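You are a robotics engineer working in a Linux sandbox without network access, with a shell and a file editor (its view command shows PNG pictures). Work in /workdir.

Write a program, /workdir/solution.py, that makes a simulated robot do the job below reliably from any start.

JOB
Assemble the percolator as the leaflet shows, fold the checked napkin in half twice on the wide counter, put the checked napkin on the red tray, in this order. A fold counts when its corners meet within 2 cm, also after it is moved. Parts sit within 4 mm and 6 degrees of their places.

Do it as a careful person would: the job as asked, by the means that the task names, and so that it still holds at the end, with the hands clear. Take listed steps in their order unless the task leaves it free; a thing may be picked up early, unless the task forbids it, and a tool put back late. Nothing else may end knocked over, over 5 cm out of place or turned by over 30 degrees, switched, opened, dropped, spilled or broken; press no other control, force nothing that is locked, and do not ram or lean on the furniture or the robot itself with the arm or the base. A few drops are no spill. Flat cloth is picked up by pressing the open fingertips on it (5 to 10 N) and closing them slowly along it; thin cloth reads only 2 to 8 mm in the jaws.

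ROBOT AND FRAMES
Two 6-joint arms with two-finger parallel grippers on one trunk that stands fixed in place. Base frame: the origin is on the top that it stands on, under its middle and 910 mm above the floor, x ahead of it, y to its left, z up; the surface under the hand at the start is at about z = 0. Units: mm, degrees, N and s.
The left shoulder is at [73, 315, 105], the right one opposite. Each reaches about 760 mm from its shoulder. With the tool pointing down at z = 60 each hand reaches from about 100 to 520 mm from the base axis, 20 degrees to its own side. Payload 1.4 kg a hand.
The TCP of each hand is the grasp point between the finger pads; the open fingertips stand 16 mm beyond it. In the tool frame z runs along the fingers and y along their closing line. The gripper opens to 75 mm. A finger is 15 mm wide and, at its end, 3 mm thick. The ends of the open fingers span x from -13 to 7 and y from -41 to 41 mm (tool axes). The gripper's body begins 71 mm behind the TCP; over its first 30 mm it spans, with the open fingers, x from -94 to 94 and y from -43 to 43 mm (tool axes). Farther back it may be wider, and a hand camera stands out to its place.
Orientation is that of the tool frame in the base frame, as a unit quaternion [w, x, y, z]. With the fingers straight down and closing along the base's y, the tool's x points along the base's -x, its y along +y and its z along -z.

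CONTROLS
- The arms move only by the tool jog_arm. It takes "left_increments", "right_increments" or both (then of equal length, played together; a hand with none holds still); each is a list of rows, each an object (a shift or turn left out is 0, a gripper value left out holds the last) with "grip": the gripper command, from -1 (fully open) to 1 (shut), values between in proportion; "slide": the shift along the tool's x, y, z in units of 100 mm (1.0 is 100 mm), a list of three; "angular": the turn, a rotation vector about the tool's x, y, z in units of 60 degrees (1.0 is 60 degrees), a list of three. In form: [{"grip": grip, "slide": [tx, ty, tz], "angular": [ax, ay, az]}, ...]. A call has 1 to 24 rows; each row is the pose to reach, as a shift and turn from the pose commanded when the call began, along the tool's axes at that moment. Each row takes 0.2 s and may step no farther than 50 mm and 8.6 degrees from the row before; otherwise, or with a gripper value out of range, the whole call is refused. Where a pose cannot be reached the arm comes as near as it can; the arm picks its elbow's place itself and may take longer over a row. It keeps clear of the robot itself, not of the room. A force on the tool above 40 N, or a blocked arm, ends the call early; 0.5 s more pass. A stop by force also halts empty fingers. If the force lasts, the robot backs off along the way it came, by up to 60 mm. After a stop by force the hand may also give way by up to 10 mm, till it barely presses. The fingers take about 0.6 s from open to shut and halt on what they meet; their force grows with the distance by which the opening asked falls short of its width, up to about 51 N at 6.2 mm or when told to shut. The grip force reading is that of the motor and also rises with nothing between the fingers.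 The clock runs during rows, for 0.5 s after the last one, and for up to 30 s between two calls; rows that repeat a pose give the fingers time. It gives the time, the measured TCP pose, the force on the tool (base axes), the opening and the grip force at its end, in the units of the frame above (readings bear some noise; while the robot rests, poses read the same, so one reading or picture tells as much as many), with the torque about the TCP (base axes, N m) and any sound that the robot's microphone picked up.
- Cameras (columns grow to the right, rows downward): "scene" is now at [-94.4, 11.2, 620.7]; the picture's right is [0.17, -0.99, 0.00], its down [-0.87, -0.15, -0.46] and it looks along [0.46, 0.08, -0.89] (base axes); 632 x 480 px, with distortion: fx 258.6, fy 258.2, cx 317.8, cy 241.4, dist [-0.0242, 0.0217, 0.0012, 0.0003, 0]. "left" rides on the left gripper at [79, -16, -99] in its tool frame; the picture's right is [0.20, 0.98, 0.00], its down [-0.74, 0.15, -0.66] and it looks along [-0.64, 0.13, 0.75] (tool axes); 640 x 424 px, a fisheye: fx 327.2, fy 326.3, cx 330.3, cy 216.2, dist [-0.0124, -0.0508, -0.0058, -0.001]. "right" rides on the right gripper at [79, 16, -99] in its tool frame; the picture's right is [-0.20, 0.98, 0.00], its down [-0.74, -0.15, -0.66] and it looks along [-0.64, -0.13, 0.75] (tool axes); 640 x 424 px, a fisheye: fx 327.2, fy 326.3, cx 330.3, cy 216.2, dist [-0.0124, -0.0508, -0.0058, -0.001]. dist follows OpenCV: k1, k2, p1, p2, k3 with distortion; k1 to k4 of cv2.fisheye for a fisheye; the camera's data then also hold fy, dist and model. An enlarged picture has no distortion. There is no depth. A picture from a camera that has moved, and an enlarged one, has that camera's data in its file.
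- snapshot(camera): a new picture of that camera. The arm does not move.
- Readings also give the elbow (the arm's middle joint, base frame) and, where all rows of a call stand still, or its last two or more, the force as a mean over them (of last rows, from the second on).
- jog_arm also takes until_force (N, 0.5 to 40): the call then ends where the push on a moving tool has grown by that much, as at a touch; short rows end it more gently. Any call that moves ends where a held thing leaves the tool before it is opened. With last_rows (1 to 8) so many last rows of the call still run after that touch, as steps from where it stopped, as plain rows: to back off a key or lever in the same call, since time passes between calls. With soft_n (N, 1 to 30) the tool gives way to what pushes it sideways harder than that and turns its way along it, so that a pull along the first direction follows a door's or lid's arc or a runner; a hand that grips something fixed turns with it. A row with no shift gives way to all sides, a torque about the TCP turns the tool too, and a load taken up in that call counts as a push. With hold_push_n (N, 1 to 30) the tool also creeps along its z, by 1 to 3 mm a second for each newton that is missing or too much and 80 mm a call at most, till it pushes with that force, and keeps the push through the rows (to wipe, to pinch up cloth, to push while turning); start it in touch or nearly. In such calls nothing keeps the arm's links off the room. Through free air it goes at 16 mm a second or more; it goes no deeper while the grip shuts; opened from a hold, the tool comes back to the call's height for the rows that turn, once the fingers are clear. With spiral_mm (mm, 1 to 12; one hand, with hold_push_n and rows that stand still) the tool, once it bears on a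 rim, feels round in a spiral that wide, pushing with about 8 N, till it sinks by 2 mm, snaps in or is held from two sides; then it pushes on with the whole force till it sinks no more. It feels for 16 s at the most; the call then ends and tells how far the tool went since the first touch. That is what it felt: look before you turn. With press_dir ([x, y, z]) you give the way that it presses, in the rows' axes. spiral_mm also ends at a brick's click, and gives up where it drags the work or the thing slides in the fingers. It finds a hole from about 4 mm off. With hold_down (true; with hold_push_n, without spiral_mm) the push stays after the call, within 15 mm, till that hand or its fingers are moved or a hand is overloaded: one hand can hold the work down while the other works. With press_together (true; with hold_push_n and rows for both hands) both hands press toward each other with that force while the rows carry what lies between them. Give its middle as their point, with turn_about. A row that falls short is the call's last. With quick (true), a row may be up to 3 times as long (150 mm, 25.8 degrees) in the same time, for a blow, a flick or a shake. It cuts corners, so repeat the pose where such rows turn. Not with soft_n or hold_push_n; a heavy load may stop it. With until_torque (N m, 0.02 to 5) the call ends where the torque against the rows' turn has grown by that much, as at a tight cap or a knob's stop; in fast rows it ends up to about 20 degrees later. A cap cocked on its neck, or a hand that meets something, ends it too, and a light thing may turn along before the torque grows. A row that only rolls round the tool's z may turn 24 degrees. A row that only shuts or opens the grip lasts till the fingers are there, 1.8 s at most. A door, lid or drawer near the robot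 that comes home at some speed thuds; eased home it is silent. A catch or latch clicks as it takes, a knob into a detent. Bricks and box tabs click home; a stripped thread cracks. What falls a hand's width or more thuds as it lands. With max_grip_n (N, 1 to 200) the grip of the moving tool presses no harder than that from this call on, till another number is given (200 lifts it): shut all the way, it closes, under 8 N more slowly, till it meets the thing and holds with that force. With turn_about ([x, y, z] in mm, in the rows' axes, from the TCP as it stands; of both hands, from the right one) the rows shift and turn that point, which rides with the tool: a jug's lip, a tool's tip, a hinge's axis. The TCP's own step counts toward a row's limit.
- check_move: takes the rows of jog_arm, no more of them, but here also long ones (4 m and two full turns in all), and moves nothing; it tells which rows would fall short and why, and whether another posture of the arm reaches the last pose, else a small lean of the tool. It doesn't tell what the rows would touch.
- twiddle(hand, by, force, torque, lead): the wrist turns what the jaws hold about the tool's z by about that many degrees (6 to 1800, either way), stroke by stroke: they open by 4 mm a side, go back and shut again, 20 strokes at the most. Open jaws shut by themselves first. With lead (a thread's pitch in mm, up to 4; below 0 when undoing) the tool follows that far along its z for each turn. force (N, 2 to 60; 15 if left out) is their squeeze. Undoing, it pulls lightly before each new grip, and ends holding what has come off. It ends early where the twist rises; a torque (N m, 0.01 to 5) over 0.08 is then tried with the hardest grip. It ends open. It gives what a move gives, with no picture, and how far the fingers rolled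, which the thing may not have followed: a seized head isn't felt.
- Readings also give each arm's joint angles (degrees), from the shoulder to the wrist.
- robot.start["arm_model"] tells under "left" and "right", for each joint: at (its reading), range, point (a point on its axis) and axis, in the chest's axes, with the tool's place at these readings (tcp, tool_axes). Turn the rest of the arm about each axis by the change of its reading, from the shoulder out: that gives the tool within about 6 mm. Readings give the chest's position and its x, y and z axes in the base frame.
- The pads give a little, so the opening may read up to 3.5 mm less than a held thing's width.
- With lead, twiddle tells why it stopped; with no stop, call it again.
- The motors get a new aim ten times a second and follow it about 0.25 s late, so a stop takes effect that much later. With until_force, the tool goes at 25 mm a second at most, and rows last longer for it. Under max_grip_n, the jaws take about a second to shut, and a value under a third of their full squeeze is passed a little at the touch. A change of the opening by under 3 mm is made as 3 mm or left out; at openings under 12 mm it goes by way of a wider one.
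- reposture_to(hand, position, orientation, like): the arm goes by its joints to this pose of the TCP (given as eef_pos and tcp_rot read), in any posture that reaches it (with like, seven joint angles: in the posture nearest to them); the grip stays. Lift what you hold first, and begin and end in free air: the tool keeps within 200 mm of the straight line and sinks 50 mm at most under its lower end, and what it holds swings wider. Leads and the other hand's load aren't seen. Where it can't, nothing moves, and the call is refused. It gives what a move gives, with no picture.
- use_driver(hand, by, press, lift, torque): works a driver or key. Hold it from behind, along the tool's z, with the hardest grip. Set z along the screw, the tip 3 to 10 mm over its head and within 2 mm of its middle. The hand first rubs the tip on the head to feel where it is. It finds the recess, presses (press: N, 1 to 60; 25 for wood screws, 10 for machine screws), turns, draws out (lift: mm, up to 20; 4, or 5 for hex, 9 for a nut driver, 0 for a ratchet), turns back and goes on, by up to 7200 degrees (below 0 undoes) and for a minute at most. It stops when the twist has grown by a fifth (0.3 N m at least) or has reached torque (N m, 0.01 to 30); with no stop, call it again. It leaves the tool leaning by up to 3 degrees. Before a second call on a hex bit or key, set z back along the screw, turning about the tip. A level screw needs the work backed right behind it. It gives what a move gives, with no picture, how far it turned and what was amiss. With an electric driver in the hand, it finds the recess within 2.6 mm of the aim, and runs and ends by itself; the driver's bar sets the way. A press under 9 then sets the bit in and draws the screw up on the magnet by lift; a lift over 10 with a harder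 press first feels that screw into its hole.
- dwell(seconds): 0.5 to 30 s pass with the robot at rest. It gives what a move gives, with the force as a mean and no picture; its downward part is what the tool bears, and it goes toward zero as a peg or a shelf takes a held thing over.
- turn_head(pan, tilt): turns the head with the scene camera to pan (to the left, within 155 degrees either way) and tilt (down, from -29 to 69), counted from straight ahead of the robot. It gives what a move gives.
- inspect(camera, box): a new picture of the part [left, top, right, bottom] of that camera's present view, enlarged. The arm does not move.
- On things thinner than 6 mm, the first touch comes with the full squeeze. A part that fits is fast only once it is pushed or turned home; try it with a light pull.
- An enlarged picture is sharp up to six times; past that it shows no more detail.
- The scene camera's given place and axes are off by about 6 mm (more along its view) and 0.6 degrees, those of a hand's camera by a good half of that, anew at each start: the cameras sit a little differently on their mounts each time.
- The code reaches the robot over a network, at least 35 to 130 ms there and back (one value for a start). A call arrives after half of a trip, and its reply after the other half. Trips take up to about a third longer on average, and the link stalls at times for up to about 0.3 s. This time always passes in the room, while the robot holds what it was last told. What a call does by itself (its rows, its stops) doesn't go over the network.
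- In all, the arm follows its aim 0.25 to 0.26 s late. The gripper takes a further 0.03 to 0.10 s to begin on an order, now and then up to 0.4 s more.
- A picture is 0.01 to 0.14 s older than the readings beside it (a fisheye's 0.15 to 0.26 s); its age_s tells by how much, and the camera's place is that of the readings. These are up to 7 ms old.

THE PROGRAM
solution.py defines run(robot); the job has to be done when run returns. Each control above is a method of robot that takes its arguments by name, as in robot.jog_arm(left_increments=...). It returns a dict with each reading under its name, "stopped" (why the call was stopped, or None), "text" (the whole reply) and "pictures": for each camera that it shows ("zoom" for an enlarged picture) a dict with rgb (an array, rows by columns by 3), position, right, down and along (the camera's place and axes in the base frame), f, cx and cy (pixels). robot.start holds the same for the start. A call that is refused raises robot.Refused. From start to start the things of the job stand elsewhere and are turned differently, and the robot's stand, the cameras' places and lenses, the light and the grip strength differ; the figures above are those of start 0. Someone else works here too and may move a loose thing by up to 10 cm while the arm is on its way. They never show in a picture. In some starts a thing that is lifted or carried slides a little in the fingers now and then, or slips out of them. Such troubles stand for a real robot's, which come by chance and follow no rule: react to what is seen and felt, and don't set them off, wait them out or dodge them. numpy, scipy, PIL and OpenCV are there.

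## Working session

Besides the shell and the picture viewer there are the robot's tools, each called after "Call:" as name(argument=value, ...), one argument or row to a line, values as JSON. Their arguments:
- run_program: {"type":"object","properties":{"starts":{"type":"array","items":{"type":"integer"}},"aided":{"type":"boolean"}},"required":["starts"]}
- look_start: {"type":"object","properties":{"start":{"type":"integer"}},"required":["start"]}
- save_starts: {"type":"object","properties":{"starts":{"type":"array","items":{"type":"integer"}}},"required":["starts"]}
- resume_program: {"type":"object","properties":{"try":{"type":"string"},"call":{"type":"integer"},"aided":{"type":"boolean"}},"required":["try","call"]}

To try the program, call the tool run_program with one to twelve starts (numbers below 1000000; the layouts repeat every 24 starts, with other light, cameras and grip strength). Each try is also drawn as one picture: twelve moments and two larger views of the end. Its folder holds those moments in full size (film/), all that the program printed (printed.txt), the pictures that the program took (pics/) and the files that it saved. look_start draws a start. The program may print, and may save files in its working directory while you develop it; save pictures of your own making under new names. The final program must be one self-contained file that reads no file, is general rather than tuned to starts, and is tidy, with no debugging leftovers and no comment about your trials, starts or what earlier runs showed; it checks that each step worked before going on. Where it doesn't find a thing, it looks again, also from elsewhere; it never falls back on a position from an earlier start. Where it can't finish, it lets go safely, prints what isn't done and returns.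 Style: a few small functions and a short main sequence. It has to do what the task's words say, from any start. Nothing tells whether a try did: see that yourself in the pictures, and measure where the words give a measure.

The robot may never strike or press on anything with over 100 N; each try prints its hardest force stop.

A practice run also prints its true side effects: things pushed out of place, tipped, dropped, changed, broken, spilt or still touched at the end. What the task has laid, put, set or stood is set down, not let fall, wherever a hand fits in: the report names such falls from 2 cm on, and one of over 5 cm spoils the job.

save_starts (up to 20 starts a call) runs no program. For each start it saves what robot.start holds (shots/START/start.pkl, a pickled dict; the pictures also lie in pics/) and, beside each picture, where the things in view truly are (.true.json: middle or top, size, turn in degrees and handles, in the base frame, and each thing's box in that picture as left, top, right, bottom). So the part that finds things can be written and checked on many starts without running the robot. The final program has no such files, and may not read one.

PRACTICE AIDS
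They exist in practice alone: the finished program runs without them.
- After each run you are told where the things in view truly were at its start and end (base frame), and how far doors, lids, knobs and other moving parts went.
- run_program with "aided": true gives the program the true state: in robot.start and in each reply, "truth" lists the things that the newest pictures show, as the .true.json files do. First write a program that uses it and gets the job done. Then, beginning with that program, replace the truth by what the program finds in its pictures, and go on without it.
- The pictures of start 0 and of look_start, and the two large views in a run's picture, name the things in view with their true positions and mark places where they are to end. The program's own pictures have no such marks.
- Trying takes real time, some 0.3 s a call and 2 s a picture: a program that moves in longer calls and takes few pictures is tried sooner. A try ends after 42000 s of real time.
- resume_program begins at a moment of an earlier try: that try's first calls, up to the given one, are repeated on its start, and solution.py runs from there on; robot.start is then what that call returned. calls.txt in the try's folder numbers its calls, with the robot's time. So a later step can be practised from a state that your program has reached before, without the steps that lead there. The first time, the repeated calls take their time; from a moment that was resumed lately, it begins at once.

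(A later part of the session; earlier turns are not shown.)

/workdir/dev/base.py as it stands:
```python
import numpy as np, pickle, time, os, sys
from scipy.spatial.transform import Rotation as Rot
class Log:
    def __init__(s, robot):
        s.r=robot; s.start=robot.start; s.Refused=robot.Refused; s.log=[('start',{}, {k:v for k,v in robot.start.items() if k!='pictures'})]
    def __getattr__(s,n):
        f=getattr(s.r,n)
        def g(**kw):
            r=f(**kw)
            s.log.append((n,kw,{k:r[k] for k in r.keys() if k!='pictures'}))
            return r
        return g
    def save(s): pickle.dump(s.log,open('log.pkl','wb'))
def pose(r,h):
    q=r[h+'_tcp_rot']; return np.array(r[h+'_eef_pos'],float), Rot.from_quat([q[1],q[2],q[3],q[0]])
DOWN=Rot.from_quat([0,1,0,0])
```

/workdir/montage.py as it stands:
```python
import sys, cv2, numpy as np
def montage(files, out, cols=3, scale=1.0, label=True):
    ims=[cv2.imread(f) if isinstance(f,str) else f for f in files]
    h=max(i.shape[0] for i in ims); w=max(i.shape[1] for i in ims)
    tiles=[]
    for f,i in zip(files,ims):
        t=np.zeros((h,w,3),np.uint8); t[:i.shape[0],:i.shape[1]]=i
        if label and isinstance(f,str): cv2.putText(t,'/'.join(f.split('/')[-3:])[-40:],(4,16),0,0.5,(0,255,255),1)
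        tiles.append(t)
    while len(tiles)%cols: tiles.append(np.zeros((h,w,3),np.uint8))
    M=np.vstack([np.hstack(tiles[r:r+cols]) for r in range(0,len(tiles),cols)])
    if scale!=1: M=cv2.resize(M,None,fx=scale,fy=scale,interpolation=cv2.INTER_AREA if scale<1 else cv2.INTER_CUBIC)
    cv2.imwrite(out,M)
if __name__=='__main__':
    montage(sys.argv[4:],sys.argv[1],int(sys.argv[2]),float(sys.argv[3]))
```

```bash
cd /workdir; d=$(ls -d runs/* | tail -1); echo $d; ls $d; ls $d/pics | wc -l; cat $d/printed.txt | cut -c1-260
```

```text
runs/005_start1
calls.txt
film
film.png
log.pkl
pics
printed.txt
solution.py
6
/workdir/runs/005_start1 ['.link', 'solution.py', 'printed.txt', 'pics'] True
[0, 0, -80] [397.3, 296.4, 147.7] [-0.01, 0.0, 1.0, -0.002] [0.4, 26.4, 0.0, 66.9, 87.8, 89.6, 0.4] [-5.2, 0.1, -2.6] 0.81 []
t: 1.0
left_eef_pos: [397.3, 296.4, 147.7]
left_tcp_rot: [-0.01, 0.0, 1.0, -0.002]
left_force: [-5.2, 0.1, -2.6]
left_moment: [0.01, -0.04, 0.04]
left_width: 74.9
left_gripper_force: 0.0
left_joint angles: [0.4, 26.4, 0.0, 66.9, 87.8, 89.6, 0.4]
left_elbow: [198.0, 299.1, 340.9]
left hand out of reach, approached as far as the arm can: row 2 (row 2: joint 4 at its end (1 is at the shoulder); short by 4.0 mm and 0.0 degrees)
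right_eef_pos: [398.8, -295.8, 118.4]
right_tcp_rot: [-0.015, 0.0, 1.0, 0.003]
right_force: [0.0, -0.3, 0.8]
right_moment: [0.01, 0.03, 0.03]
right_width: 74.9
right_gripper_force: 0.1
right_joint angles: [0.5, 26.6, 0.0, 73.5, 81.6, 89.7, 0.4]
right_elbow: [198.0, -298.9, 340.9]
left joints allow a turn about the tool's z of: [120.0, -120.0]
chest position: [0.0, -0.1, 104.9]
chest axes: [[1.0, 0.0, 0.0], [0.0, 1.0, 0.0], [0.0, 0.0, 1.0]]
head pan, tilt: [3.4, 64.1]
[0, 0, 2] [397.4, 296.2, 147.1] [-0.009, 0.0, 1.0, -0.003] [0.4, 26.4, 0.0, 67.1, 87.5, 89.6, 0.4] [1.0, -1.2, 1.1] 0.71 []
[0, 0, 2] [397.1, 295.8, 146.1] [-0.01, 0.0, 1.0, -0.003] [0.5, 26.4, 0.0, 67.3, 87.4, 89.6, 0.4] [1.1, 1.0, 1.0] 0.73 []
[0, 0, 2] [396.8, 296.4, 142.9] [-0.011, 0.0, 1.0, -0.003] [0.4, 26.4, 0.0, 68.1, 86.8, 89.6, 0.4] [-3.6, -0.6, -1.1] 0.72 []
[0, 0, 2] [397.8, 295.9, 141.7] [-0.009, 0.0, 1.0, -0.003] [0.5, 26.4, 0.0, 68.4, 86.4, 89.6, 0.4] [1.1, 0.1, 1.2] 0.72 []
[0, 0, 2] [397.4, 295.9, 139.1] [-0.01, 0.0, 1.0, -0.003] [0.4, 26.4, 0.0, 69.0, 85.8, 89.6, 0.4] [0.5, 0.7, 0.0] 0.69 []
[0, 0, 2] [397.8, 296.2, 137.6] [-0.01, 0.0, 1.0, -0.003] [0.4, 26.3, 0.0, 69.4, 85.5, 89.6, 0.4] [3.9, 0.4, 2.1] 1.16 []
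[0, 0, -2] [397.7, 296.1, 138.0] [-0.01, 0.0, 1.0, -0.003] [0.4, 26.4, 0.0, 69.2, 85.6, 89.6, 0.4] [-0.6, -0.6, -1.4] 0.63 []
[0, 0, -2] [398.7, 296.1, 140.4] [-0.008, 0.0, 1.0, -0.003] [0.4, 26.4, 0.0, 68.6, 86.0, 89.6, 0.4] [-0.4, -0.2, -0.7] 0.64 []
[0, 0, -2] [398.2, 294.7, 142.7] [-0.009, 0.002, 1.0, -0.004] [0.6, 26.4, 0.0, 68.1, 86.5, 89.6, 0.5] [-5.3, -1.1, -3.0] 0.74 []
[0, 0, -2] [398.2, 296.4, 144.7] [-0.008, 0.0, 1.0, -0.002] [0.4, 26.4, 0.0, 67.6, 86.9, 89.6, 0.4] [-1.6, -0.3, -0.6] 0.74 []
[0, 0, -2] [397.7, 295.8, 145.1] [-0.009, 0.0, 1.0, -0.002] [0.5, 26.4, 0.0, 67.5, 87.1, 89.6, 0.4] [-1.2, -0.2, 0.1] 0.72 []
[0, 0, -2] [397.6, 296.0, 147.2] [-0.009, 0.0, 1.0, -0.002] [0.5, 26.4, 0.0, 67.0, 87.5, 89.6, 0.4] [-0.2, -0.4, -1.4] 0.92 []
[2, 0, 0] [397.1, 295.8, 146.6] [-0.01, 0.001, 1.0, -0.003] [0.5, 26.4, 0.0, 67.2, 87.5, 89.6, 0.4] [0.5, -0.4, 1.4] 0.67 []
[2, 0, 0] [394.9, 296.0, 146.6] [-0.011, 0.0, 1.0, -0.003] [0.4, 26.0, 0.0, 67.7, 87.5, 89.6, 0.4] [1.6, 0.7, 0.8] 0.67 []
[2, 0, 0] [392.6, 295.9, 146.2] [-0.013, 0.0, 1.0, -0.003] [0.5, 25.6, 0.0, 68.5, 87.3, 89.6, 0.4] [2.6, 0.4, 1.4] 0.66 []
[2, 0, 0] [391.0, 296.0, 146.8] [-0.013, 0.0, 1.0, -0.003] [0.4, 25.2, 0.0, 68.9, 87.3, 89.6, 0.4] [1.7, 0.3, -0.1] 0.66 []
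[2, 0, 0] [388.9, 295.7, 147.2] [-0.013, 0.001, 1.0, -0.003] [0.5, 24.8, 0.0, 69.6, 87.2, 89.6, 0.4] [1.6, 0.2, -0.2] 0.66 []
[2, 0, 0] [386.0, 295.9, 146.7] [-0.014, 0.001, 1.0, -0.003] [0.5, 24.0, 0.0, 70.7, 86.9, 89.6, 0.4] [0.6, 0.2, -0.6] 1.08 []
[-2, 0, 0] [386.6, 296.0, 147.7] [-0.012, 0.001, 1.0, -0.003] [0.5, 24.1, 0.0, 70.4, 86.9, 89.6, 0.4] [-0.5, 0.2, -0.5] 0.73 []
[-2, 0, 0] [388.2, 295.7, 149.5] [-0.009, 0.001, 1.0, -0.003] [0.5, 24.1, 0.0, 69.8, 87.0, 89.6, 0.4] [1.5, 0.1, 0.4] 0.76 []
[-2, 0, 0] [391.4, 295.7, 149.5] [-0.007, 0.001, 1.0, -0.003] [0.5, 24.8, 0.0, 68.8, 87.2, 89.6, 0.4] [-4.0, 1.2, -1.8] 0.75 []
[-2, 0, 0] [393.6, 295.8, 148.9] [-0.006, 0.001, 1.0, -0.003] [0.5, 25.2, 0.0, 68.4, 87.2, 89.6, 0.4] [-2.6, 0.1, -1.3] 0.76 []
[-2, 0, 0] [394.8, 295.9, 148.5] [-0.006, 0.001, 1.0, -0.003] [0.5, 25.4, 0.0, 68.1, 87.2, 89.6, 0.4] [-1.0, 0.1, -1.1] 0.73 []
[-2, 0, 0] [397.2, 296.2, 148.4] [-0.006, 0.0, 1.0, -0.003] [0.4, 26.0, 0.0, 67.2, 87.4, 89.6, 0.4] [-1.6, 0.2, 0.0] 0.91 []
[0, 2, 0] [398.3, 297.8, 148.9] [-0.005, 0.0, 1.0, -0.003] [0.2, 26.3, 0.0, 66.7, 87.6, 89.7, 0.2] [-0.1, -0.1, -0.3] 0.66 []
[0, 2, 0] [398.2, 300.1, 148.6] [-0.006, 0.0, 1.0, -0.003] [-0.2, 26.3, 0.0, 66.7, 87.6, 89.7, -0.1] [-0.8, -0.2, 0.4] 0.65 []
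[0, 2, 0] [398.1, 302.4, 148.8] [-0.006, 0.0, 1.0, -0.003] [-0.5, 26.3, 0.0, 66.8, 87.6, 89.7, -0.4] [0.3, -0.3, 0.5] 0.64 []
[0, 2, 0] [398.1, 303.2, 148.6] [-0.006, 0.0, 1.0, -0.003] [-0.6, 26.3, 0.0, 66.8, 87.6, 89.7, -0.6] [-0.4, 0.2, 0.7] 0.63 []
[0, 2, 0] [397.7, 304.8, 148.8] [-0.007, 0.0, 1.0, -0.003] [-0.9, 26.3, 0.0, 66.8, 87.7, 89.7, -0.8] [-1.5, -0.4, -0.8] 0.63 []
[0, 2, 0] [397.8, 307.2, 148.5] [-0.007, -0.001, 1.0, -0.003] [-1.2, 26.3, 0.0, 66.8, 87.7, 89.7, -1.2] [-2.6, 0.1, -1.1] 0.91 []
[0, -2, 0] [398.0, 305.9, 148.4] [-0.006, 0.001, 1.0, -0.003] [-1.0, 26.3, 0.0, 66.8, 87.6, 89.7, -1.1] [0.2, 0.2, 0.0] 0.74 []
[0, -2, 0] [397.8, 305.0, 148.4] [-0.006, 0.001, 1.0, -0.003] [-0.9, 26.3, 0.0, 66.8, 87.6, 89.7, -1.0] [0.4, 0.9, 0.2] 0.71 []
[0, -2, 0] [398.1, 303.4, 148.8] [-0.006, 0.001, 1.0, -0.003] [-0.6, 26.3, 0.0, 66.8, 87.6, 89.7, -0.7] [4.2, 1.1, 2.0] 0.73 []
[0, -2, 0] [397.7, 302.0, 148.5] [-0.006, 0.001, 1.0, -0.003] [-0.4, 26.3, 0.0, 66.8, 87.6, 89.7, -0.5] [-1.7, 0.2, -0.5] 0.82 []
[0, -2, 0] [397.9, 300.1, 148.4] [-0.007, 0.001, 1.0, -0.004] [-0.1, 26.3, 0.0, 66.8, 87.6, 89.7, -0.3] [-0.7, 0.3, -0.5] 0.99 []
[0, -2, 0] [397.7, 298.4, 148.3] [-0.007, 0.001, 1.0, -0.004] [0.1, 26.3, 0.0, 66.8, 87.6, 89.6, 0.0] [0.4, 0.4, 0.8] 0.66 []
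left hand would fall short: row 1 (row 1: joint 4 at its end (1 is at the shoulder); short by 298.0 mm and 0.0 degrees; no clear posture reaches the last pose from here)
{'stopped': None, 'text': 'left hand would fall short: row 1 (row 1: joint 4 at its end (1 is at the shoulder); short by 28.0 mm and 0.0 degrees; no clear posture reaches the last pose from here; it does with the tool turned by [11.0, -11.0, 0.0] degrees about
t: 38.8
left_eef_pos: [397.7, 298.4, 148.3]
left_tcp_rot: [-0.007, 0.001, 1.0, -0.004]
left_force: [0.5, 0.9, -0.3]
left_mean force: [-0.21, 0.19, -0.01]
left_moment: [-0.03, 0.01, -0.01]
left_width: 74.9
left_gripper_force: 0.1
left_joint angles: [0.1, 26.3, 0.0, 66.8, 87.6, 89.6, 0.0]
left_elbow: [196.9, 299.9, 342.0]
right_eef_pos: [398.8, -295.7, 118.4]
right_tcp_rot: [-0.015, 0.0, 1.0, 0.003]
right_force: [0.1, 0.5, -0.5]
right_mean force: [0.3, -0.02, 0.16]
right_moment: [-0.05, 0.01, 0.01]
right_width: 74.9
right_gripper_force: 0.0
right_joint angles: [0.5, 26.6, 0.0, 73.5, 81.6, 89.7, 0.4]
right_elbow: [198.0, -298.9, 340.9]
chest position: [0.0, -0.1, 104.9]
chest axes: [[1.0, 0.0, 0.0], [0.0, 1.0, 0.0], [0.0, 0.0, 1.0]]
head pan, tilt: [3.4, 64.1]
```

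```bash
cd /workdir; cat > dev/kin.py <<'E'
import numpy as np
from scipy.spatial.transform import Rotation as Rot

def rigid(R=np.eye(3), p=(0,0,0)):
    T=np.eye(4); T[:3,:3]=R; T[:3,3]=p; return T
def rotvec(v): return Rot.from_rotvec(v).as_matrix()
def turn_of(R): return Rot.from_matrix(R).as_rotvec()
def inv(T): return rigid(T[:3,:3].T, -T[:3,:3].T@T[:3,3])
def unit(v): v=np.asarray(v,float); return v/np.linalg.norm(v)
def read_pose(r,h):
    q=r[h+'_tcp_rot']; return rigid(Rot.from_quat([q[1],q[2],q[3],q[0]]).as_matrix(), r[h+'_eef_pos'])
J=[0,1,3,4,5,6]
class Kin:
    def __init__(s,start,h):
        m=start['arm_model'][h]; c=np.array(start['chest position'])
        s.at=np.radians(m['at'])[J]; s.lim=np.radians(m['range'])[J]
        s.pt=np.array(m['point'])[J]+c; s.ax=np.array([unit(m['axis'][j]) for j in J])
        s.T0=rigid(Rot.from_matrix(np.array(m['tool_axes']).T).as_matrix(), np.array(m['tcp'])+c)
        s.base=s.pt[0][:2]
    def fk(s,q,jac=False):
        T=np.eye(4); A=[];P=[]
        for i in range(6):
            A.append(T[:3,:3]@s.ax[i]); P.append(T[:3,:3]@s.pt[i]+T[:3,3])
            R=rotvec(s.ax[i]*(q[i]-s.at[i])); T=T@rigid(R,s.pt[i]-R@s.pt[i])
        T=T@s.T0
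        if not jac: return T
        A=np.array(A);P=np.array(P)
        return T,np.vstack([np.cross(A,T[:3,3]-P).T,A.T]),P
    def ik(s,T,q=None):
        q=np.radians([0,25,80,70,90,0]) if q is None else q.copy()
        W=np.array([1,1,1,200,200,200.])
        for it in range(60):
            F,Jm,_=s.fk(q,True)
            e=np.r_[T[:3,3]-F[:3,3],turn_of(T[:3,:3]@F[:3,:3].T)]*W
            if np.abs(e).max()<0.05: break
            Jw=Jm*W[:,None]
            dq=np.linalg.solve(Jw.T@Jw+25*np.eye(6),Jw.T@e)
            q+=dq*min(1,0.4/np.abs(dq).max())
        margin=np.degrees(min((q-s.lim[:,0]).min(),(s.lim[:,1]-q).min()))
        return q,(margin if np.abs(e).max()<0.5 else -99)
def tool_R(yaw,lean):
    return Rot.from_euler('ZY',[yaw,180-lean],degrees=True).as_matrix()
class Arm:
    def __init__(s,robot,h):
        s.robot=robot; s.h=h; s.k=Kin(robot.start,h); s.r=robot.start
    @property
    def T(s): return read_pose(s.r,s.h)
    @property
    def q(s): return np.radians(s.r[s.h+'_joint angles'])[J]
    def az(s,p): return np.degrees(np.arctan2(p[1]-s.k.base[1],p[0]-s.k.base[0]))
    def rows(s,path,step=25,turn=7):
        T0=s.T; A=T0; rows=[]
        for B in path:
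            w=turn_of(A[:3,:3].T@B[:3,:3]); d=B[:3,3]-A[:3,3]
            n=int(max(1,np.ceil(np.linalg.norm(d)/step),np.ceil(np.degrees(np.linalg.norm(w))/turn)))
            for i in range(1,n+1):
                D=inv(T0)@rigid(A[:3,:3]@rotvec(w*i/n),A[:3,3]+d*i/n); rows.append(D)
            A=B
        return rows
    def go(s,path,step=25,turn=7,grip=None,**kw):
        if not isinstance(path,list): path=[path]
        rows=s.rows(path,step,turn); B=np.eye(4)
        for i in range(0,len(rows),24):
            rr=[]
            for D in rows[i:i+24]:
                E=inv(B)@D
                rr.append({'slide':(E[:3,3]/100).tolist(),'angular':(np.degrees(turn_of(E[:3,:3]))/60).tolist()})
                if grip is not None: rr[-1]['grip']=grip
            B=D
            s.r=s.robot.jog_arm(**{s.h+'_increments':rr},**kw)
            if s.r['stopped'] or 'out of reach' in s.r['text']:
                print('STOP',s.r['stopped'],[l for l in s.r['text'].split('\n') if 'reach' in l]); 
                if s.r['stopped']: break
        return s.r
    def grip(s,g,n=1,**kw):
        s.r=s.robot.jog_arm(**{s.h+'_increments':[{'grip':g}]*n},**kw); return s.r
    def at(s,p,lean,roll=0):
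        return rigid(tool_R(s.az(p)+roll,lean),p)
E
python3 -c "
import sys; sys.path.insert(0,'dev')
from kin import *
import pickle
L=pickle.load(open('runs/005_start1/log.pkl','rb'))
st=L[0][2]; k=Kin(st,'left')
for n,a,r in L[::6]:
    if 'left_eef_pos' in r:
        T=k.fk(np.radians(r['left_joint angles'])[J]); M=read_pose(r,'left')
        print(np.round(T[:3,3]-M[:3,3],1),np.round(np.degrees(turn_of(T[:3,:3]@M[:3,:3].T)),2))
print(tool_R(0,20))
print('min lean by r,z')
zs=[10,30,60,90,120,150,180,210,240,270]
print('    ',zs)
for r in range(100,700,40):
    row=[]
    for z in zs:
        ok=[l for l in range(-40,90,2) if k.ik(rigid(tool_R(0,l),[60+r,300,z]))[1]>1]
        row.append((ok[0],ok[-1]) if ok else None)
    print(r,row)
"
```

```text
[-0.1  0.1 -0.5] [-0.06  0.16  0.01]
[ 0.4  0.2 -0.4] [-0.05  0.06  0.01]
[-0.1 -0.3 -0. ] [-0.16 -0.03 -0.09]
[-0.1 -0.2 -0.6] [-0.04  0.11  0.03]
[-0.4 -0.4  0.1] [-0.05  0.02  0.02]
[-0.3  0.1 -0.2] [ 0.03 -0.01  0.11]
[-0.  -0.3  0.1] [ 0.15 -0.1  -0.08]
[[-0.93969262  0.          0.34202014]
 [ 0.          1.          0.        ]
 [-0.34202014  0.         -0.93969262]]
min lean by r,z
     [10, 30, 60, 90, 120, 150, 180, 210, 240, 270]
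100 [(-40, 38), (-40, 40), (-40, 44), (-36, 48), (-14, 52), (4, 58), (18, 64), (28, 70), (36, 76), (44, 82)]
140 [(-40, 46), (-40, 48), (-40, 52), (-32, 56), (-18, 60), (-4, 64), (8, 70), (18, 74), (28, 80), (34, 86)]
180 [(-40, 50), (-40, 58), (-38, 60), (-28, 64), (-18, 68), (-6, 72), (4, 76), (12, 82), (22, 88), (30, 88)]
220 [(-40, 52), (-38, 58), (-32, 66), (-24, 74), (-16, 78), (-6, 82), (2, 86), (10, 88), (18, 88), (26, 88)]
260 [(-36, 58), (-32, 62), (-26, 68), (-20, 74), (-12, 82), (-4, 88), (2, 88), (10, 88), (18, 88), (24, 88)]
300 [(-28, 66), (-26, 68), (-20, 72), (-14, 78), (-8, 84), (-2, 88), (4, 88), (10, 88), (18, 88), (24, 88)]
340 [(-22, 76), (-20, 80), (-14, 82), (-10, 88), (-4, 88), (2, 88), (8, 88), (14, 88), (20, 88), (26, 88)]
380 [(-16, 78), (-12, 82), (-8, 86), (-4, 88), (0, 88), (6, 88), (10, 88), (16, 88), (22, 88), (28, 88)]
420 [(-8, 82), (-6, 84), (-2, 88), (2, 88), (6, 88), (10, 88), (14, 88), (20, 88), (26, 88), (30, 88)]
460 [(0, 84), (2, 86), (4, 88), (8, 88), (12, 88), (16, 88), (20, 88), (26, 88), (30, 88), (36, 88)]
500 [(8, 88), (10, 88), (12, 88), (16, 88), (20, 88), (22, 88), (28, 88), (32, 88), (36, 88), (42, 88)]
540 [(18, 88), (18, 88), (22, 88), (24, 88), (28, 88), (32, 88), (34, 88), (40, 88), (44, 88), (48, 88)]
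580 [(26, 88), (28, 88), (30, 88), (32, 88), (36, 88), (40, 88), (42, 88), (46, 88), (52, 88), (56, 88)]
620 [(36, 88), (36, 88), (38, 88), (42, 88), (44, 88), (48, 88), (50, 88), (54, 88), (58, 88), (62, 88)]
660 [(44, 88), (46, 88), (48, 88), (50, 88), (52, 88), (56, 88), (60, 88), (62, 88), (66, 88), (70, 88)]
```

```bash
cd /workdir; cat > solution.py <<'E'
import sys; sys.path.insert(0,'/workdir/dev')
from base import Log
from kin import *
def run(robot):
    robot=Log(robot)
    tr={t['name']:t for t in robot.start['truth'] if 'centre' in t}
    L=Arm(robot,'left')
    def look(zoom=None):
        robot.snapshot(camera='left')
        if zoom: robot.inspect(camera='left',box=zoom)
    L.go(L.at([397,296,170],15))
    for name,z in [('pump stem',140),('coil spring',50),('coffee strainer',70),('spreader disc',45),('percolator lid',75),('percolator',150)]:
        c=np.array(tr[name]['centre'])
        p=np.r_[c[:2],170]
        L.go(L.at(p,15))
        look()
        p[2]=z
        L.go(L.at(p,5)); L.go(L.at(p,5))
        look([230,60,430,260])
        p[2]=170
        L.go(L.at(p,15))
    for g in [-1,-0.5,0,0.5,1]:
        L.grip(g,3); look(); print(g,L.r['left_width'])
    robot.inspect(camera='scene',box=[230,30,390,190])
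    L.grip(-1,3)
    robot.inspect(camera='scene',box=[230,30,390,190])
    robot.save()
E
```

```text
(no output)
```

Call:
run_program(
  starts=[1],
  aided=true,
)

```text
start 1: the program ran to its end; ended at 42 s after 56 calls; force stops 0; side effects: none; picture: runs/006_start1/film.png
truly, at the start (base frame, mm): percolator middle [271.0, 50.0, 58.0], turned -2.0 degrees; pump stem middle [380.0, 369.0, 56.0], turned 3.0 degrees; coil spring middle [319.0, 310.0, 12.0], turned 3.0 degrees; coffee strainer middle [254.0, 368.0, 22.0], turned 3.0 degrees; spreader disc middle [261.0, 237.0, 10.0], turned 3.0 degrees; percolator lid middle [385.0, 251.0, 24.0], turned 3.0 degrees; checked napkin middle [390.0, -229.0, 0.0], its own corners [[187.0, -82.0, 1.0], [245.0, -421.0, 1.0], [583.0, -370.0, 1.0], [525.0, -31.0, 1.0]], 100% lying open; wide counter top [400.0, 20.0, 0.0], turned -90.0 degrees; red tray top [324.0, 306.0, 4.0], turned 3.0 degrees; red tray middle [324.0, 306.0, 6.0], turned 3.0 degrees; microwave door middle [481.0, -543.0, 144.0], turned to 0.0 degrees (shut 0.0, open 100.0); microwave time dial middle [236.0, -518.0, 149.0], turned to 0.0 degrees (shut 0.0, open 330.0); microwave stop button middle [258.0, -527.0, 47.0], slid to -0.0 (shut 0.0, open 2.0); microwave start button middle [214.0, -527.0, 47.0], slid to -0.0 (shut 0.0, open 2.0); percolator leaflet middle [699.0, 154.0, 133.0], turned -96.0 degrees; splint basket middle [630.0, 630.0, 43.0], turned -180.0 degrees
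truly, at the end (base frame, mm): percolator middle [271.0, 50.0, 58.0], turned -2.0 degrees; pump stem middle [382.0, 370.0, 56.0], turned 3.0 degrees; coil spring middle [319.0, 310.0, 12.0], turned 3.0 degrees; coffee strainer middle [254.0, 368.0, 22.0], turned 3.0 degrees; spreader disc middle [261.0, 237.0, 10.0], turned 3.0 degrees; percolator lid middle [385.0, 251.0, 24.0], turned 3.0 degrees; checked napkin middle [390.0, -229.0, 0.0], its own corners [[187.0, -82.0, 1.0], [245.0, -421.0, 1.0], [583.0, -370.0, 1.0], [525.0, -31.0, 1.0]], 100% lying open; wide counter top [400.0, 20.0, 0.0], turned -90.0 degrees; red tray top [324.0, 306.0, 4.0], turned 3.0 degrees; microwave door middle [481.0, -543.0, 144.0], turned to 0.0 degrees (shut 0.0, open 100.0); microwave time dial middle [236.0, -518.0, 149.0], turned to 0.0 degrees (shut 0.0, open 330.0); microwave stop button middle [258.0, -527.0, 47.0], slid to -0.0 (shut 0.0, open 2.0); microwave start button middle [214.0, -527.0, 47.0], slid to -0.0 (shut 0.0, open 2.0); red tray middle [324.0, 306.0, 6.0], turned 3.0 degrees; microwave turntable middle [472.0, -713.0, 49.0], turned to 0.0 degrees (shut 0.0, open 90.0); percolator leaflet middle [699.0, 154.0, 133.0], turned -96.0 degrees
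truly, parts that move: microwave door turns from 0 (shut) to 100 (open) degrees: 0 at the start, 0 to 0 on the way, 0 at the end; microwave time dial turns from 0 (shut) to 330 (open) degrees: 0 at the start, 0 to 0 on the way, 0 at the end; microwave stop button slides from 0 (shut) to 2 (open) mm: -0 at the start, -0 to -0 on the way, -0 at the end; microwave start button slides from 0 (shut) to 2 (open) mm: -0 at the start, -0 to -0 on the way, -0 at the end; microwave turntable turns from 0 (shut) to 90 (open) degrees: 0 at the start, 0 to 0 on the way, 0 at the end
-1 74.9
-0.5 56.2
0 37.8
0.5 19.1
1 0.0
```

```bash
cd /workdir; d=$(ls -d runs/* | tail -1); echo $d; ls $d/pics/*.png | xargs -n1 basename | tr '\n' ' '; python3 montage.py pics/m.png 3 1 $(ls $d/pics/*zoom.png); python3 montage.py pics/m2.png 4 0.75 $(ls $d/pics/*left.png | tail -n +2)
```

```text
runs/006_start1
000_left.png 000_right.png 000_scene.png 003_left.png 006_left.png 007_zoom.png 011_left.png 014_left.png 015_zoom.png 019_left.png 022_left.png 023_zoom.png 027_left.png 030_left.png 031_zoom.png 035_left.png 038_left.png 039_zoom.png 043_left.png 046_left.png 047_zoom.png 051_left.png 053_left.png 055_left.png 058_left.png 060_left.png 061_zoom.png 063_zoom.png 
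```

View /workdir/pics/m.png

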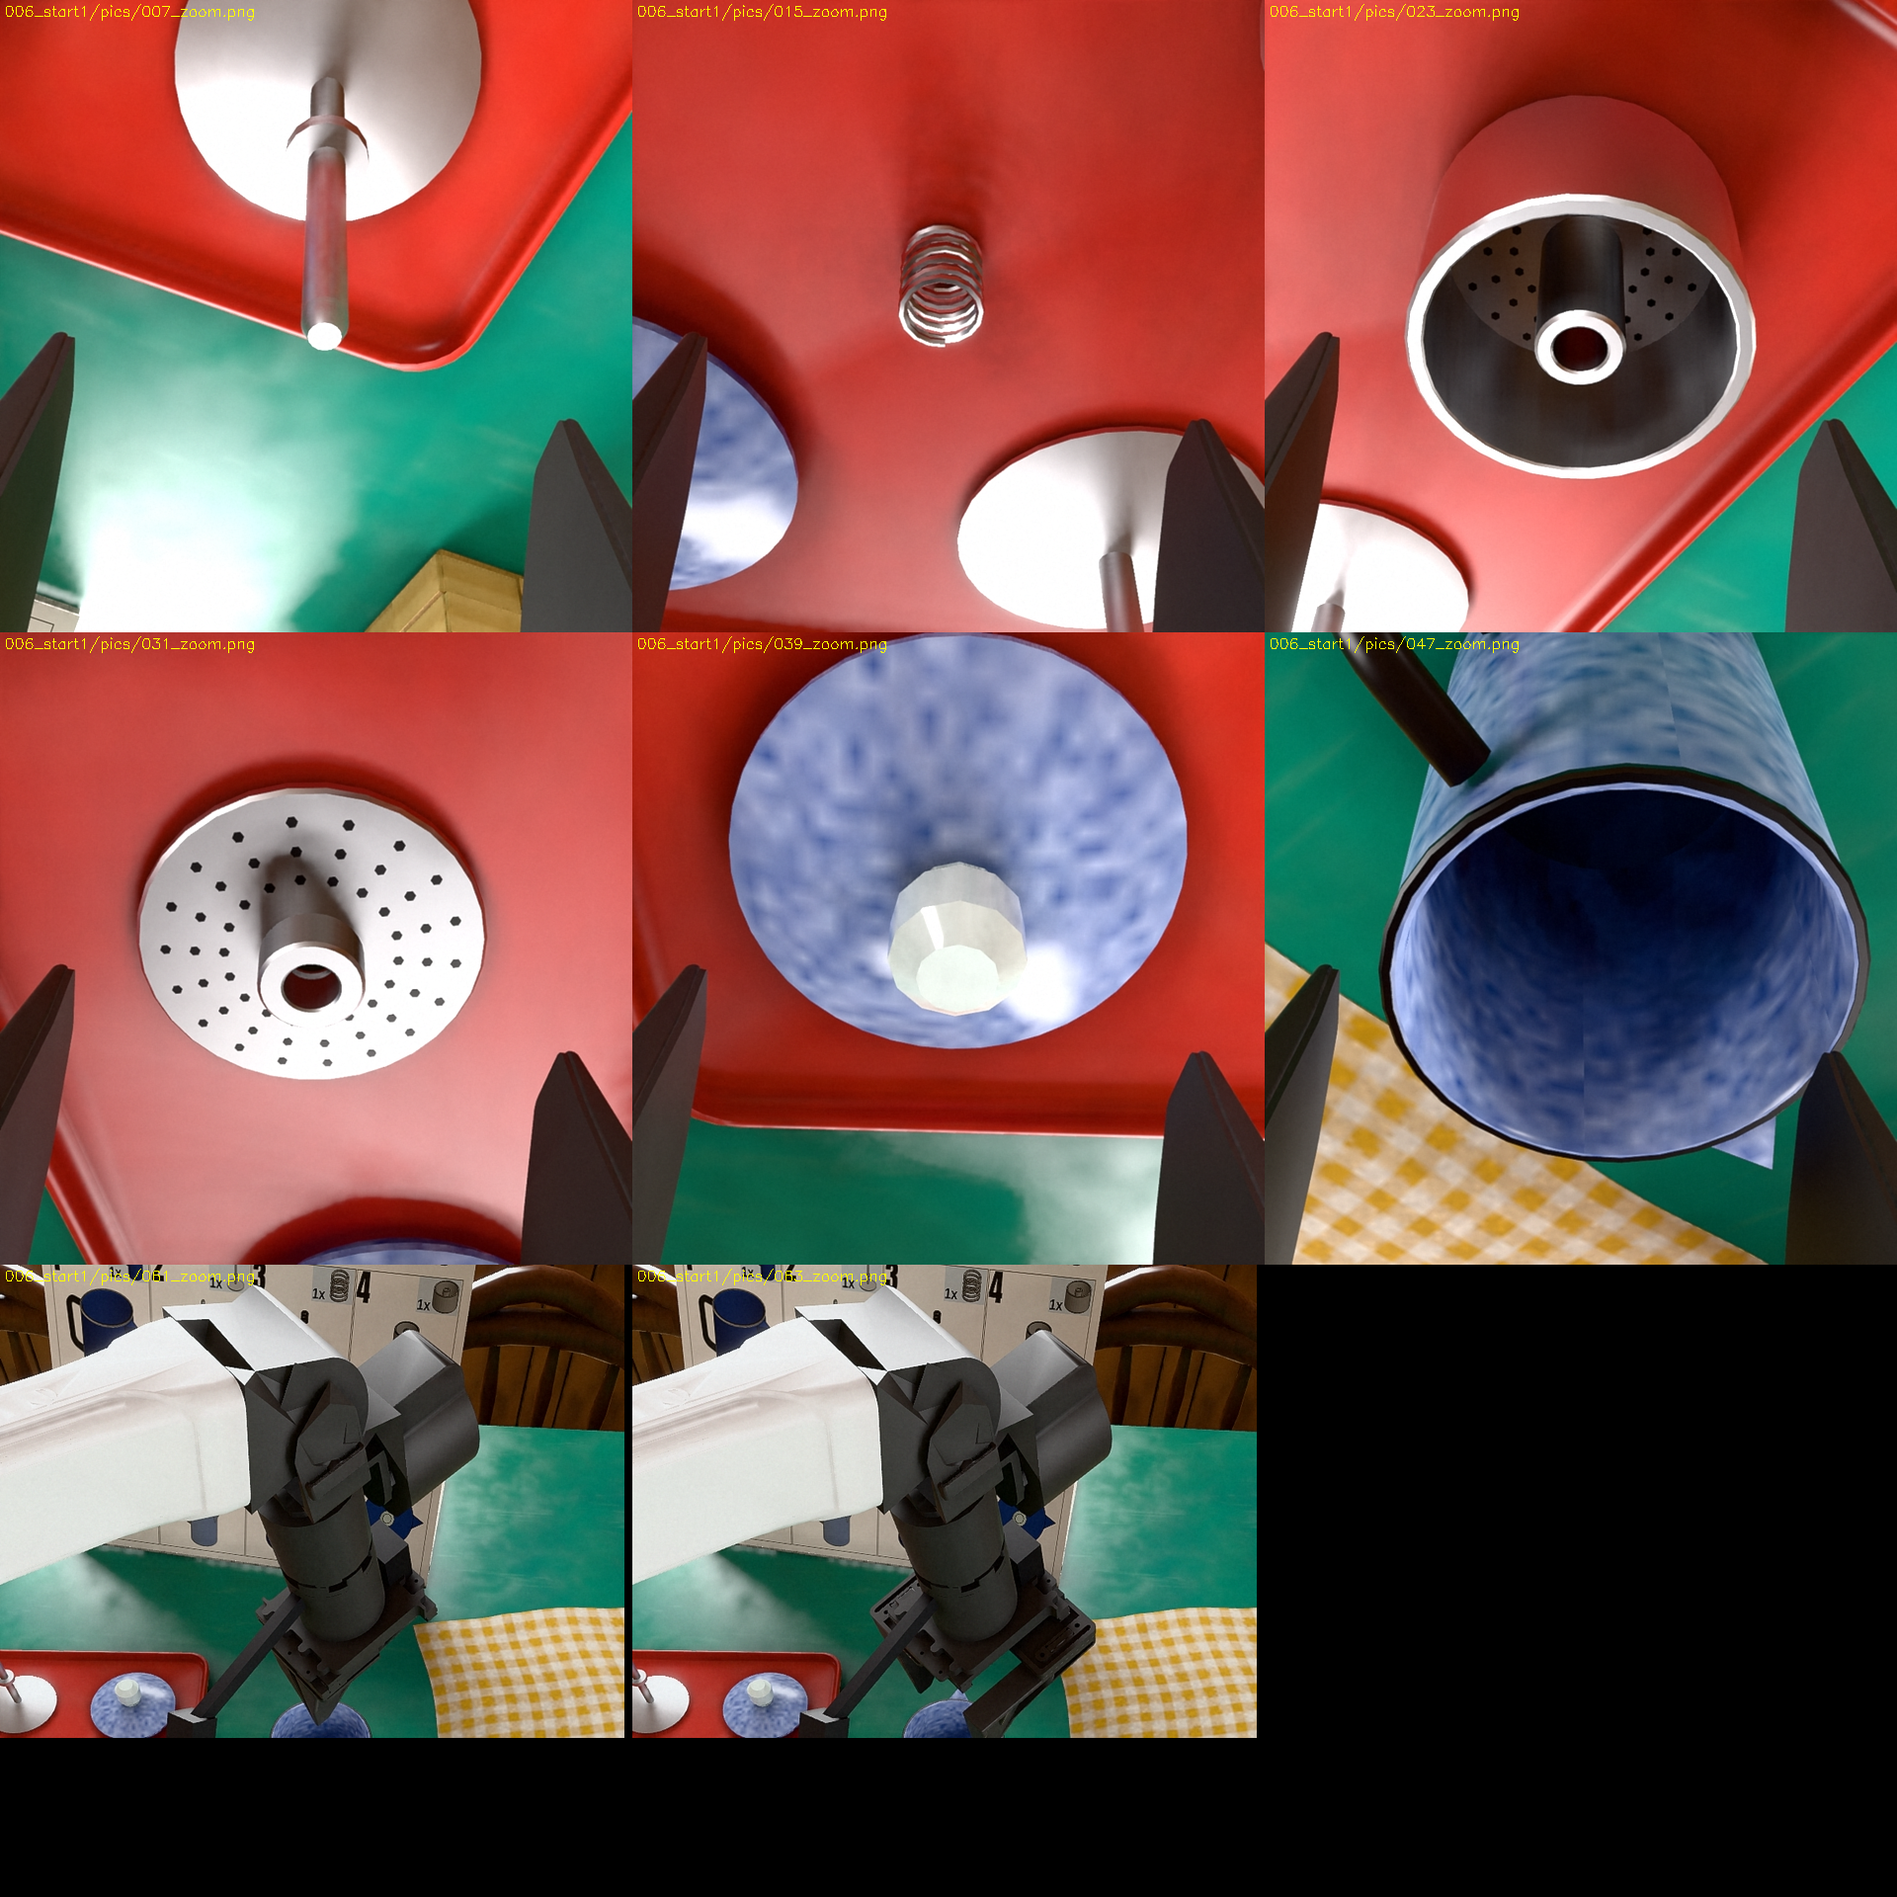

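View /workdir/pics/m2.png

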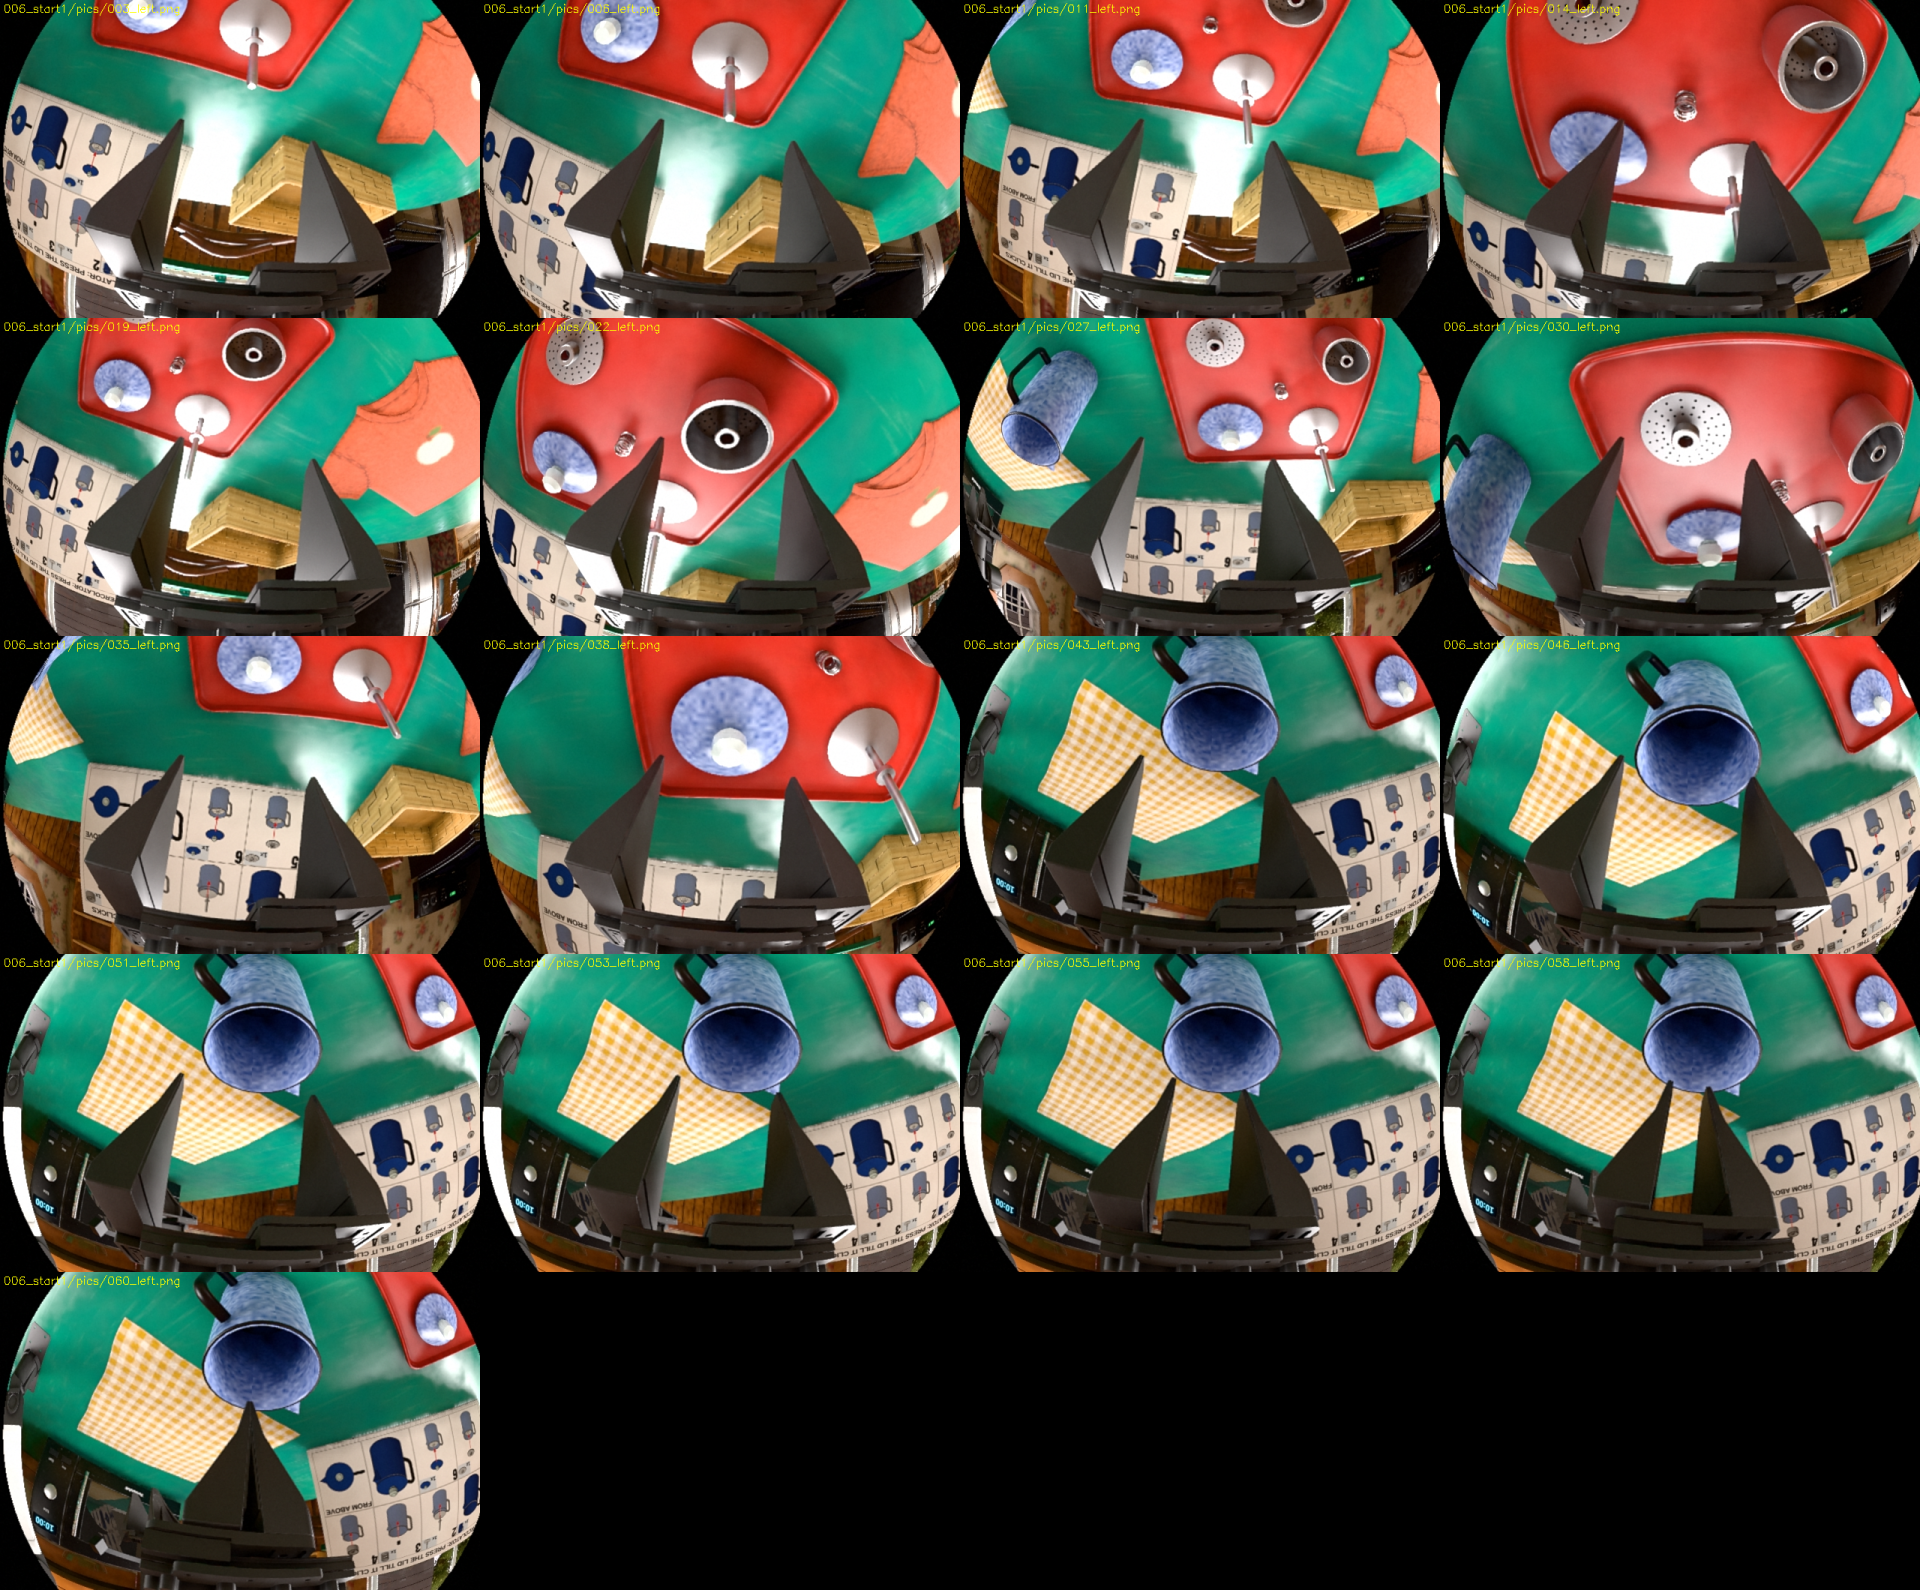

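```bash
cd /workdir; cat > dev/cam.py <<'E'
import numpy as np, cv2, json
from kin import *
from scipy.optimize import least_squares
from scipy import ndimage as ndi
class View:
    def __init__(s,d):
        s.rgb=d['rgb']; s.f=np.array([d['f'],d.get('fy',d['f'])]); s.c=np.array([d['cx'],d['cy']])
        s.model=d.get('model'); s.k=np.array(d.get('dist',[]),float)
        s.T=rigid(Rot.from_matrix(np.array([d['right'],d['down'],d['along']]).T).as_matrix(),d['position'])
    def local(s,C):
        if s.model=='fisheye':
            r=np.hypot(C[...,0],C[...,1])+1e-9; t=np.arctan2(r,C[...,2]); t2=np.minimum(t,1.3)**2; k=s.k
            xy=C[...,:2]*(t*(1+t2*(k[0]+t2*(k[1]+t2*(k[2]+t2*k[3]))))/r)[...,None]
        else:
            xy=C[...,:2]/np.maximum(C[...,2:],1e-3)
            if s.model=='radial':
                k=s.k; x,y=xy[...,0],xy[...,1]; r2=x*x+y*y; g=1+r2*(k[0]+r2*(k[1]+r2*k[4]))
                xy=np.stack([x*g+2*k[2]*x*y+k[3]*(r2+2*x*x), y*g+k[2]*(r2+2*y*y)+2*k[3]*x*y],-1)
        return xy*s.f+s.c
    def px(s,P,T=None):
        T=s.T if T is None else T
        return s.local((np.asarray(P,float)-T[:3,3])@T[:3,:3])
    def ray(s,uv,T=None):
        T=s.T if T is None else T
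        uv=np.asarray(uv,float); p=uv.reshape(-1,1,2); K=np.array([[s.f[0],0,s.c[0]],[0,s.f[1],s.c[1]],[0,0,1]])
        if s.model=='fisheye': xy=cv2.fisheye.undistortPoints(p,K,s.k)
        elif s.model=='radial': xy=cv2.undistortPoints(p,K,s.k)
        else: xy=(p-s.c)/s.f
        d=np.c_[xy.reshape(-1,2),np.ones(len(p))]@T[:3,:3].T
        return (d/np.linalg.norm(d,axis=1,keepdims=True)).reshape(uv.shape[:-1]+(3,))
    def on_plane(s,uv,z,T=None):
        T=s.T if T is None else T
        d=s.ray(uv,T); return T[:3,3]+d*((z-T[2,3])/d[...,2:])
def load(png):
    d=json.load(open(png[:-4]+'.json')); d['rgb']=cv2.imread(png)[...,::-1].copy(); return View(d)
def circle(c,r,n=60):
    a=np.linspace(0,2*np.pi,n,endpoint=False); return np.asarray(c,float)+r*np.c_[np.cos(a),np.sin(a),0*a]
def draw(im,uv,col=(0,255,255),r=1):
    for u,v in np.reshape(uv,(-1,2)):
        if abs(u)<5000 and abs(v)<5000: cv2.circle(im,(int(round(u*8)),int(round(v*8))),int(r*8),col,-1,cv2.LINE_AA,3)
def truth(s):
    T={}
    for c in ['scene','left','right']:
        for t in json.load(open(f'/workdir/shots/{s%24}/pics/000_{c}.true.json'))['things']:
            if 'centre' in t: T[t['name']]=t
    return T
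E
cat > dev/ov.py <<'E'
from cam import *
import sys,glob
sys.path.insert(0,'/workdir'); from montage import montage
T=truth(1); out=[]
for f in ['003_left','014_left','027_left','046_left']:
    v=load(f'/workdir/runs/006_start1/pics/{f}.png'); im=v.rgb[...,::-1].copy()
    for n,r,z in [('percolator',42,115),('pump stem',37,5),('pump stem',3,108),('coil spring',7.5,20),('coffee strainer',29,40),('spreader disc',30,6),('percolator lid',43,12)]:
        draw(im,v.px(circle(T[n]['centre'][:2]+[z],r)))
    out.append(im)
montage(out,'/workdir/pics/m.png',2)
E
cd dev; python3 ov.py
```

```text
(no output)
```

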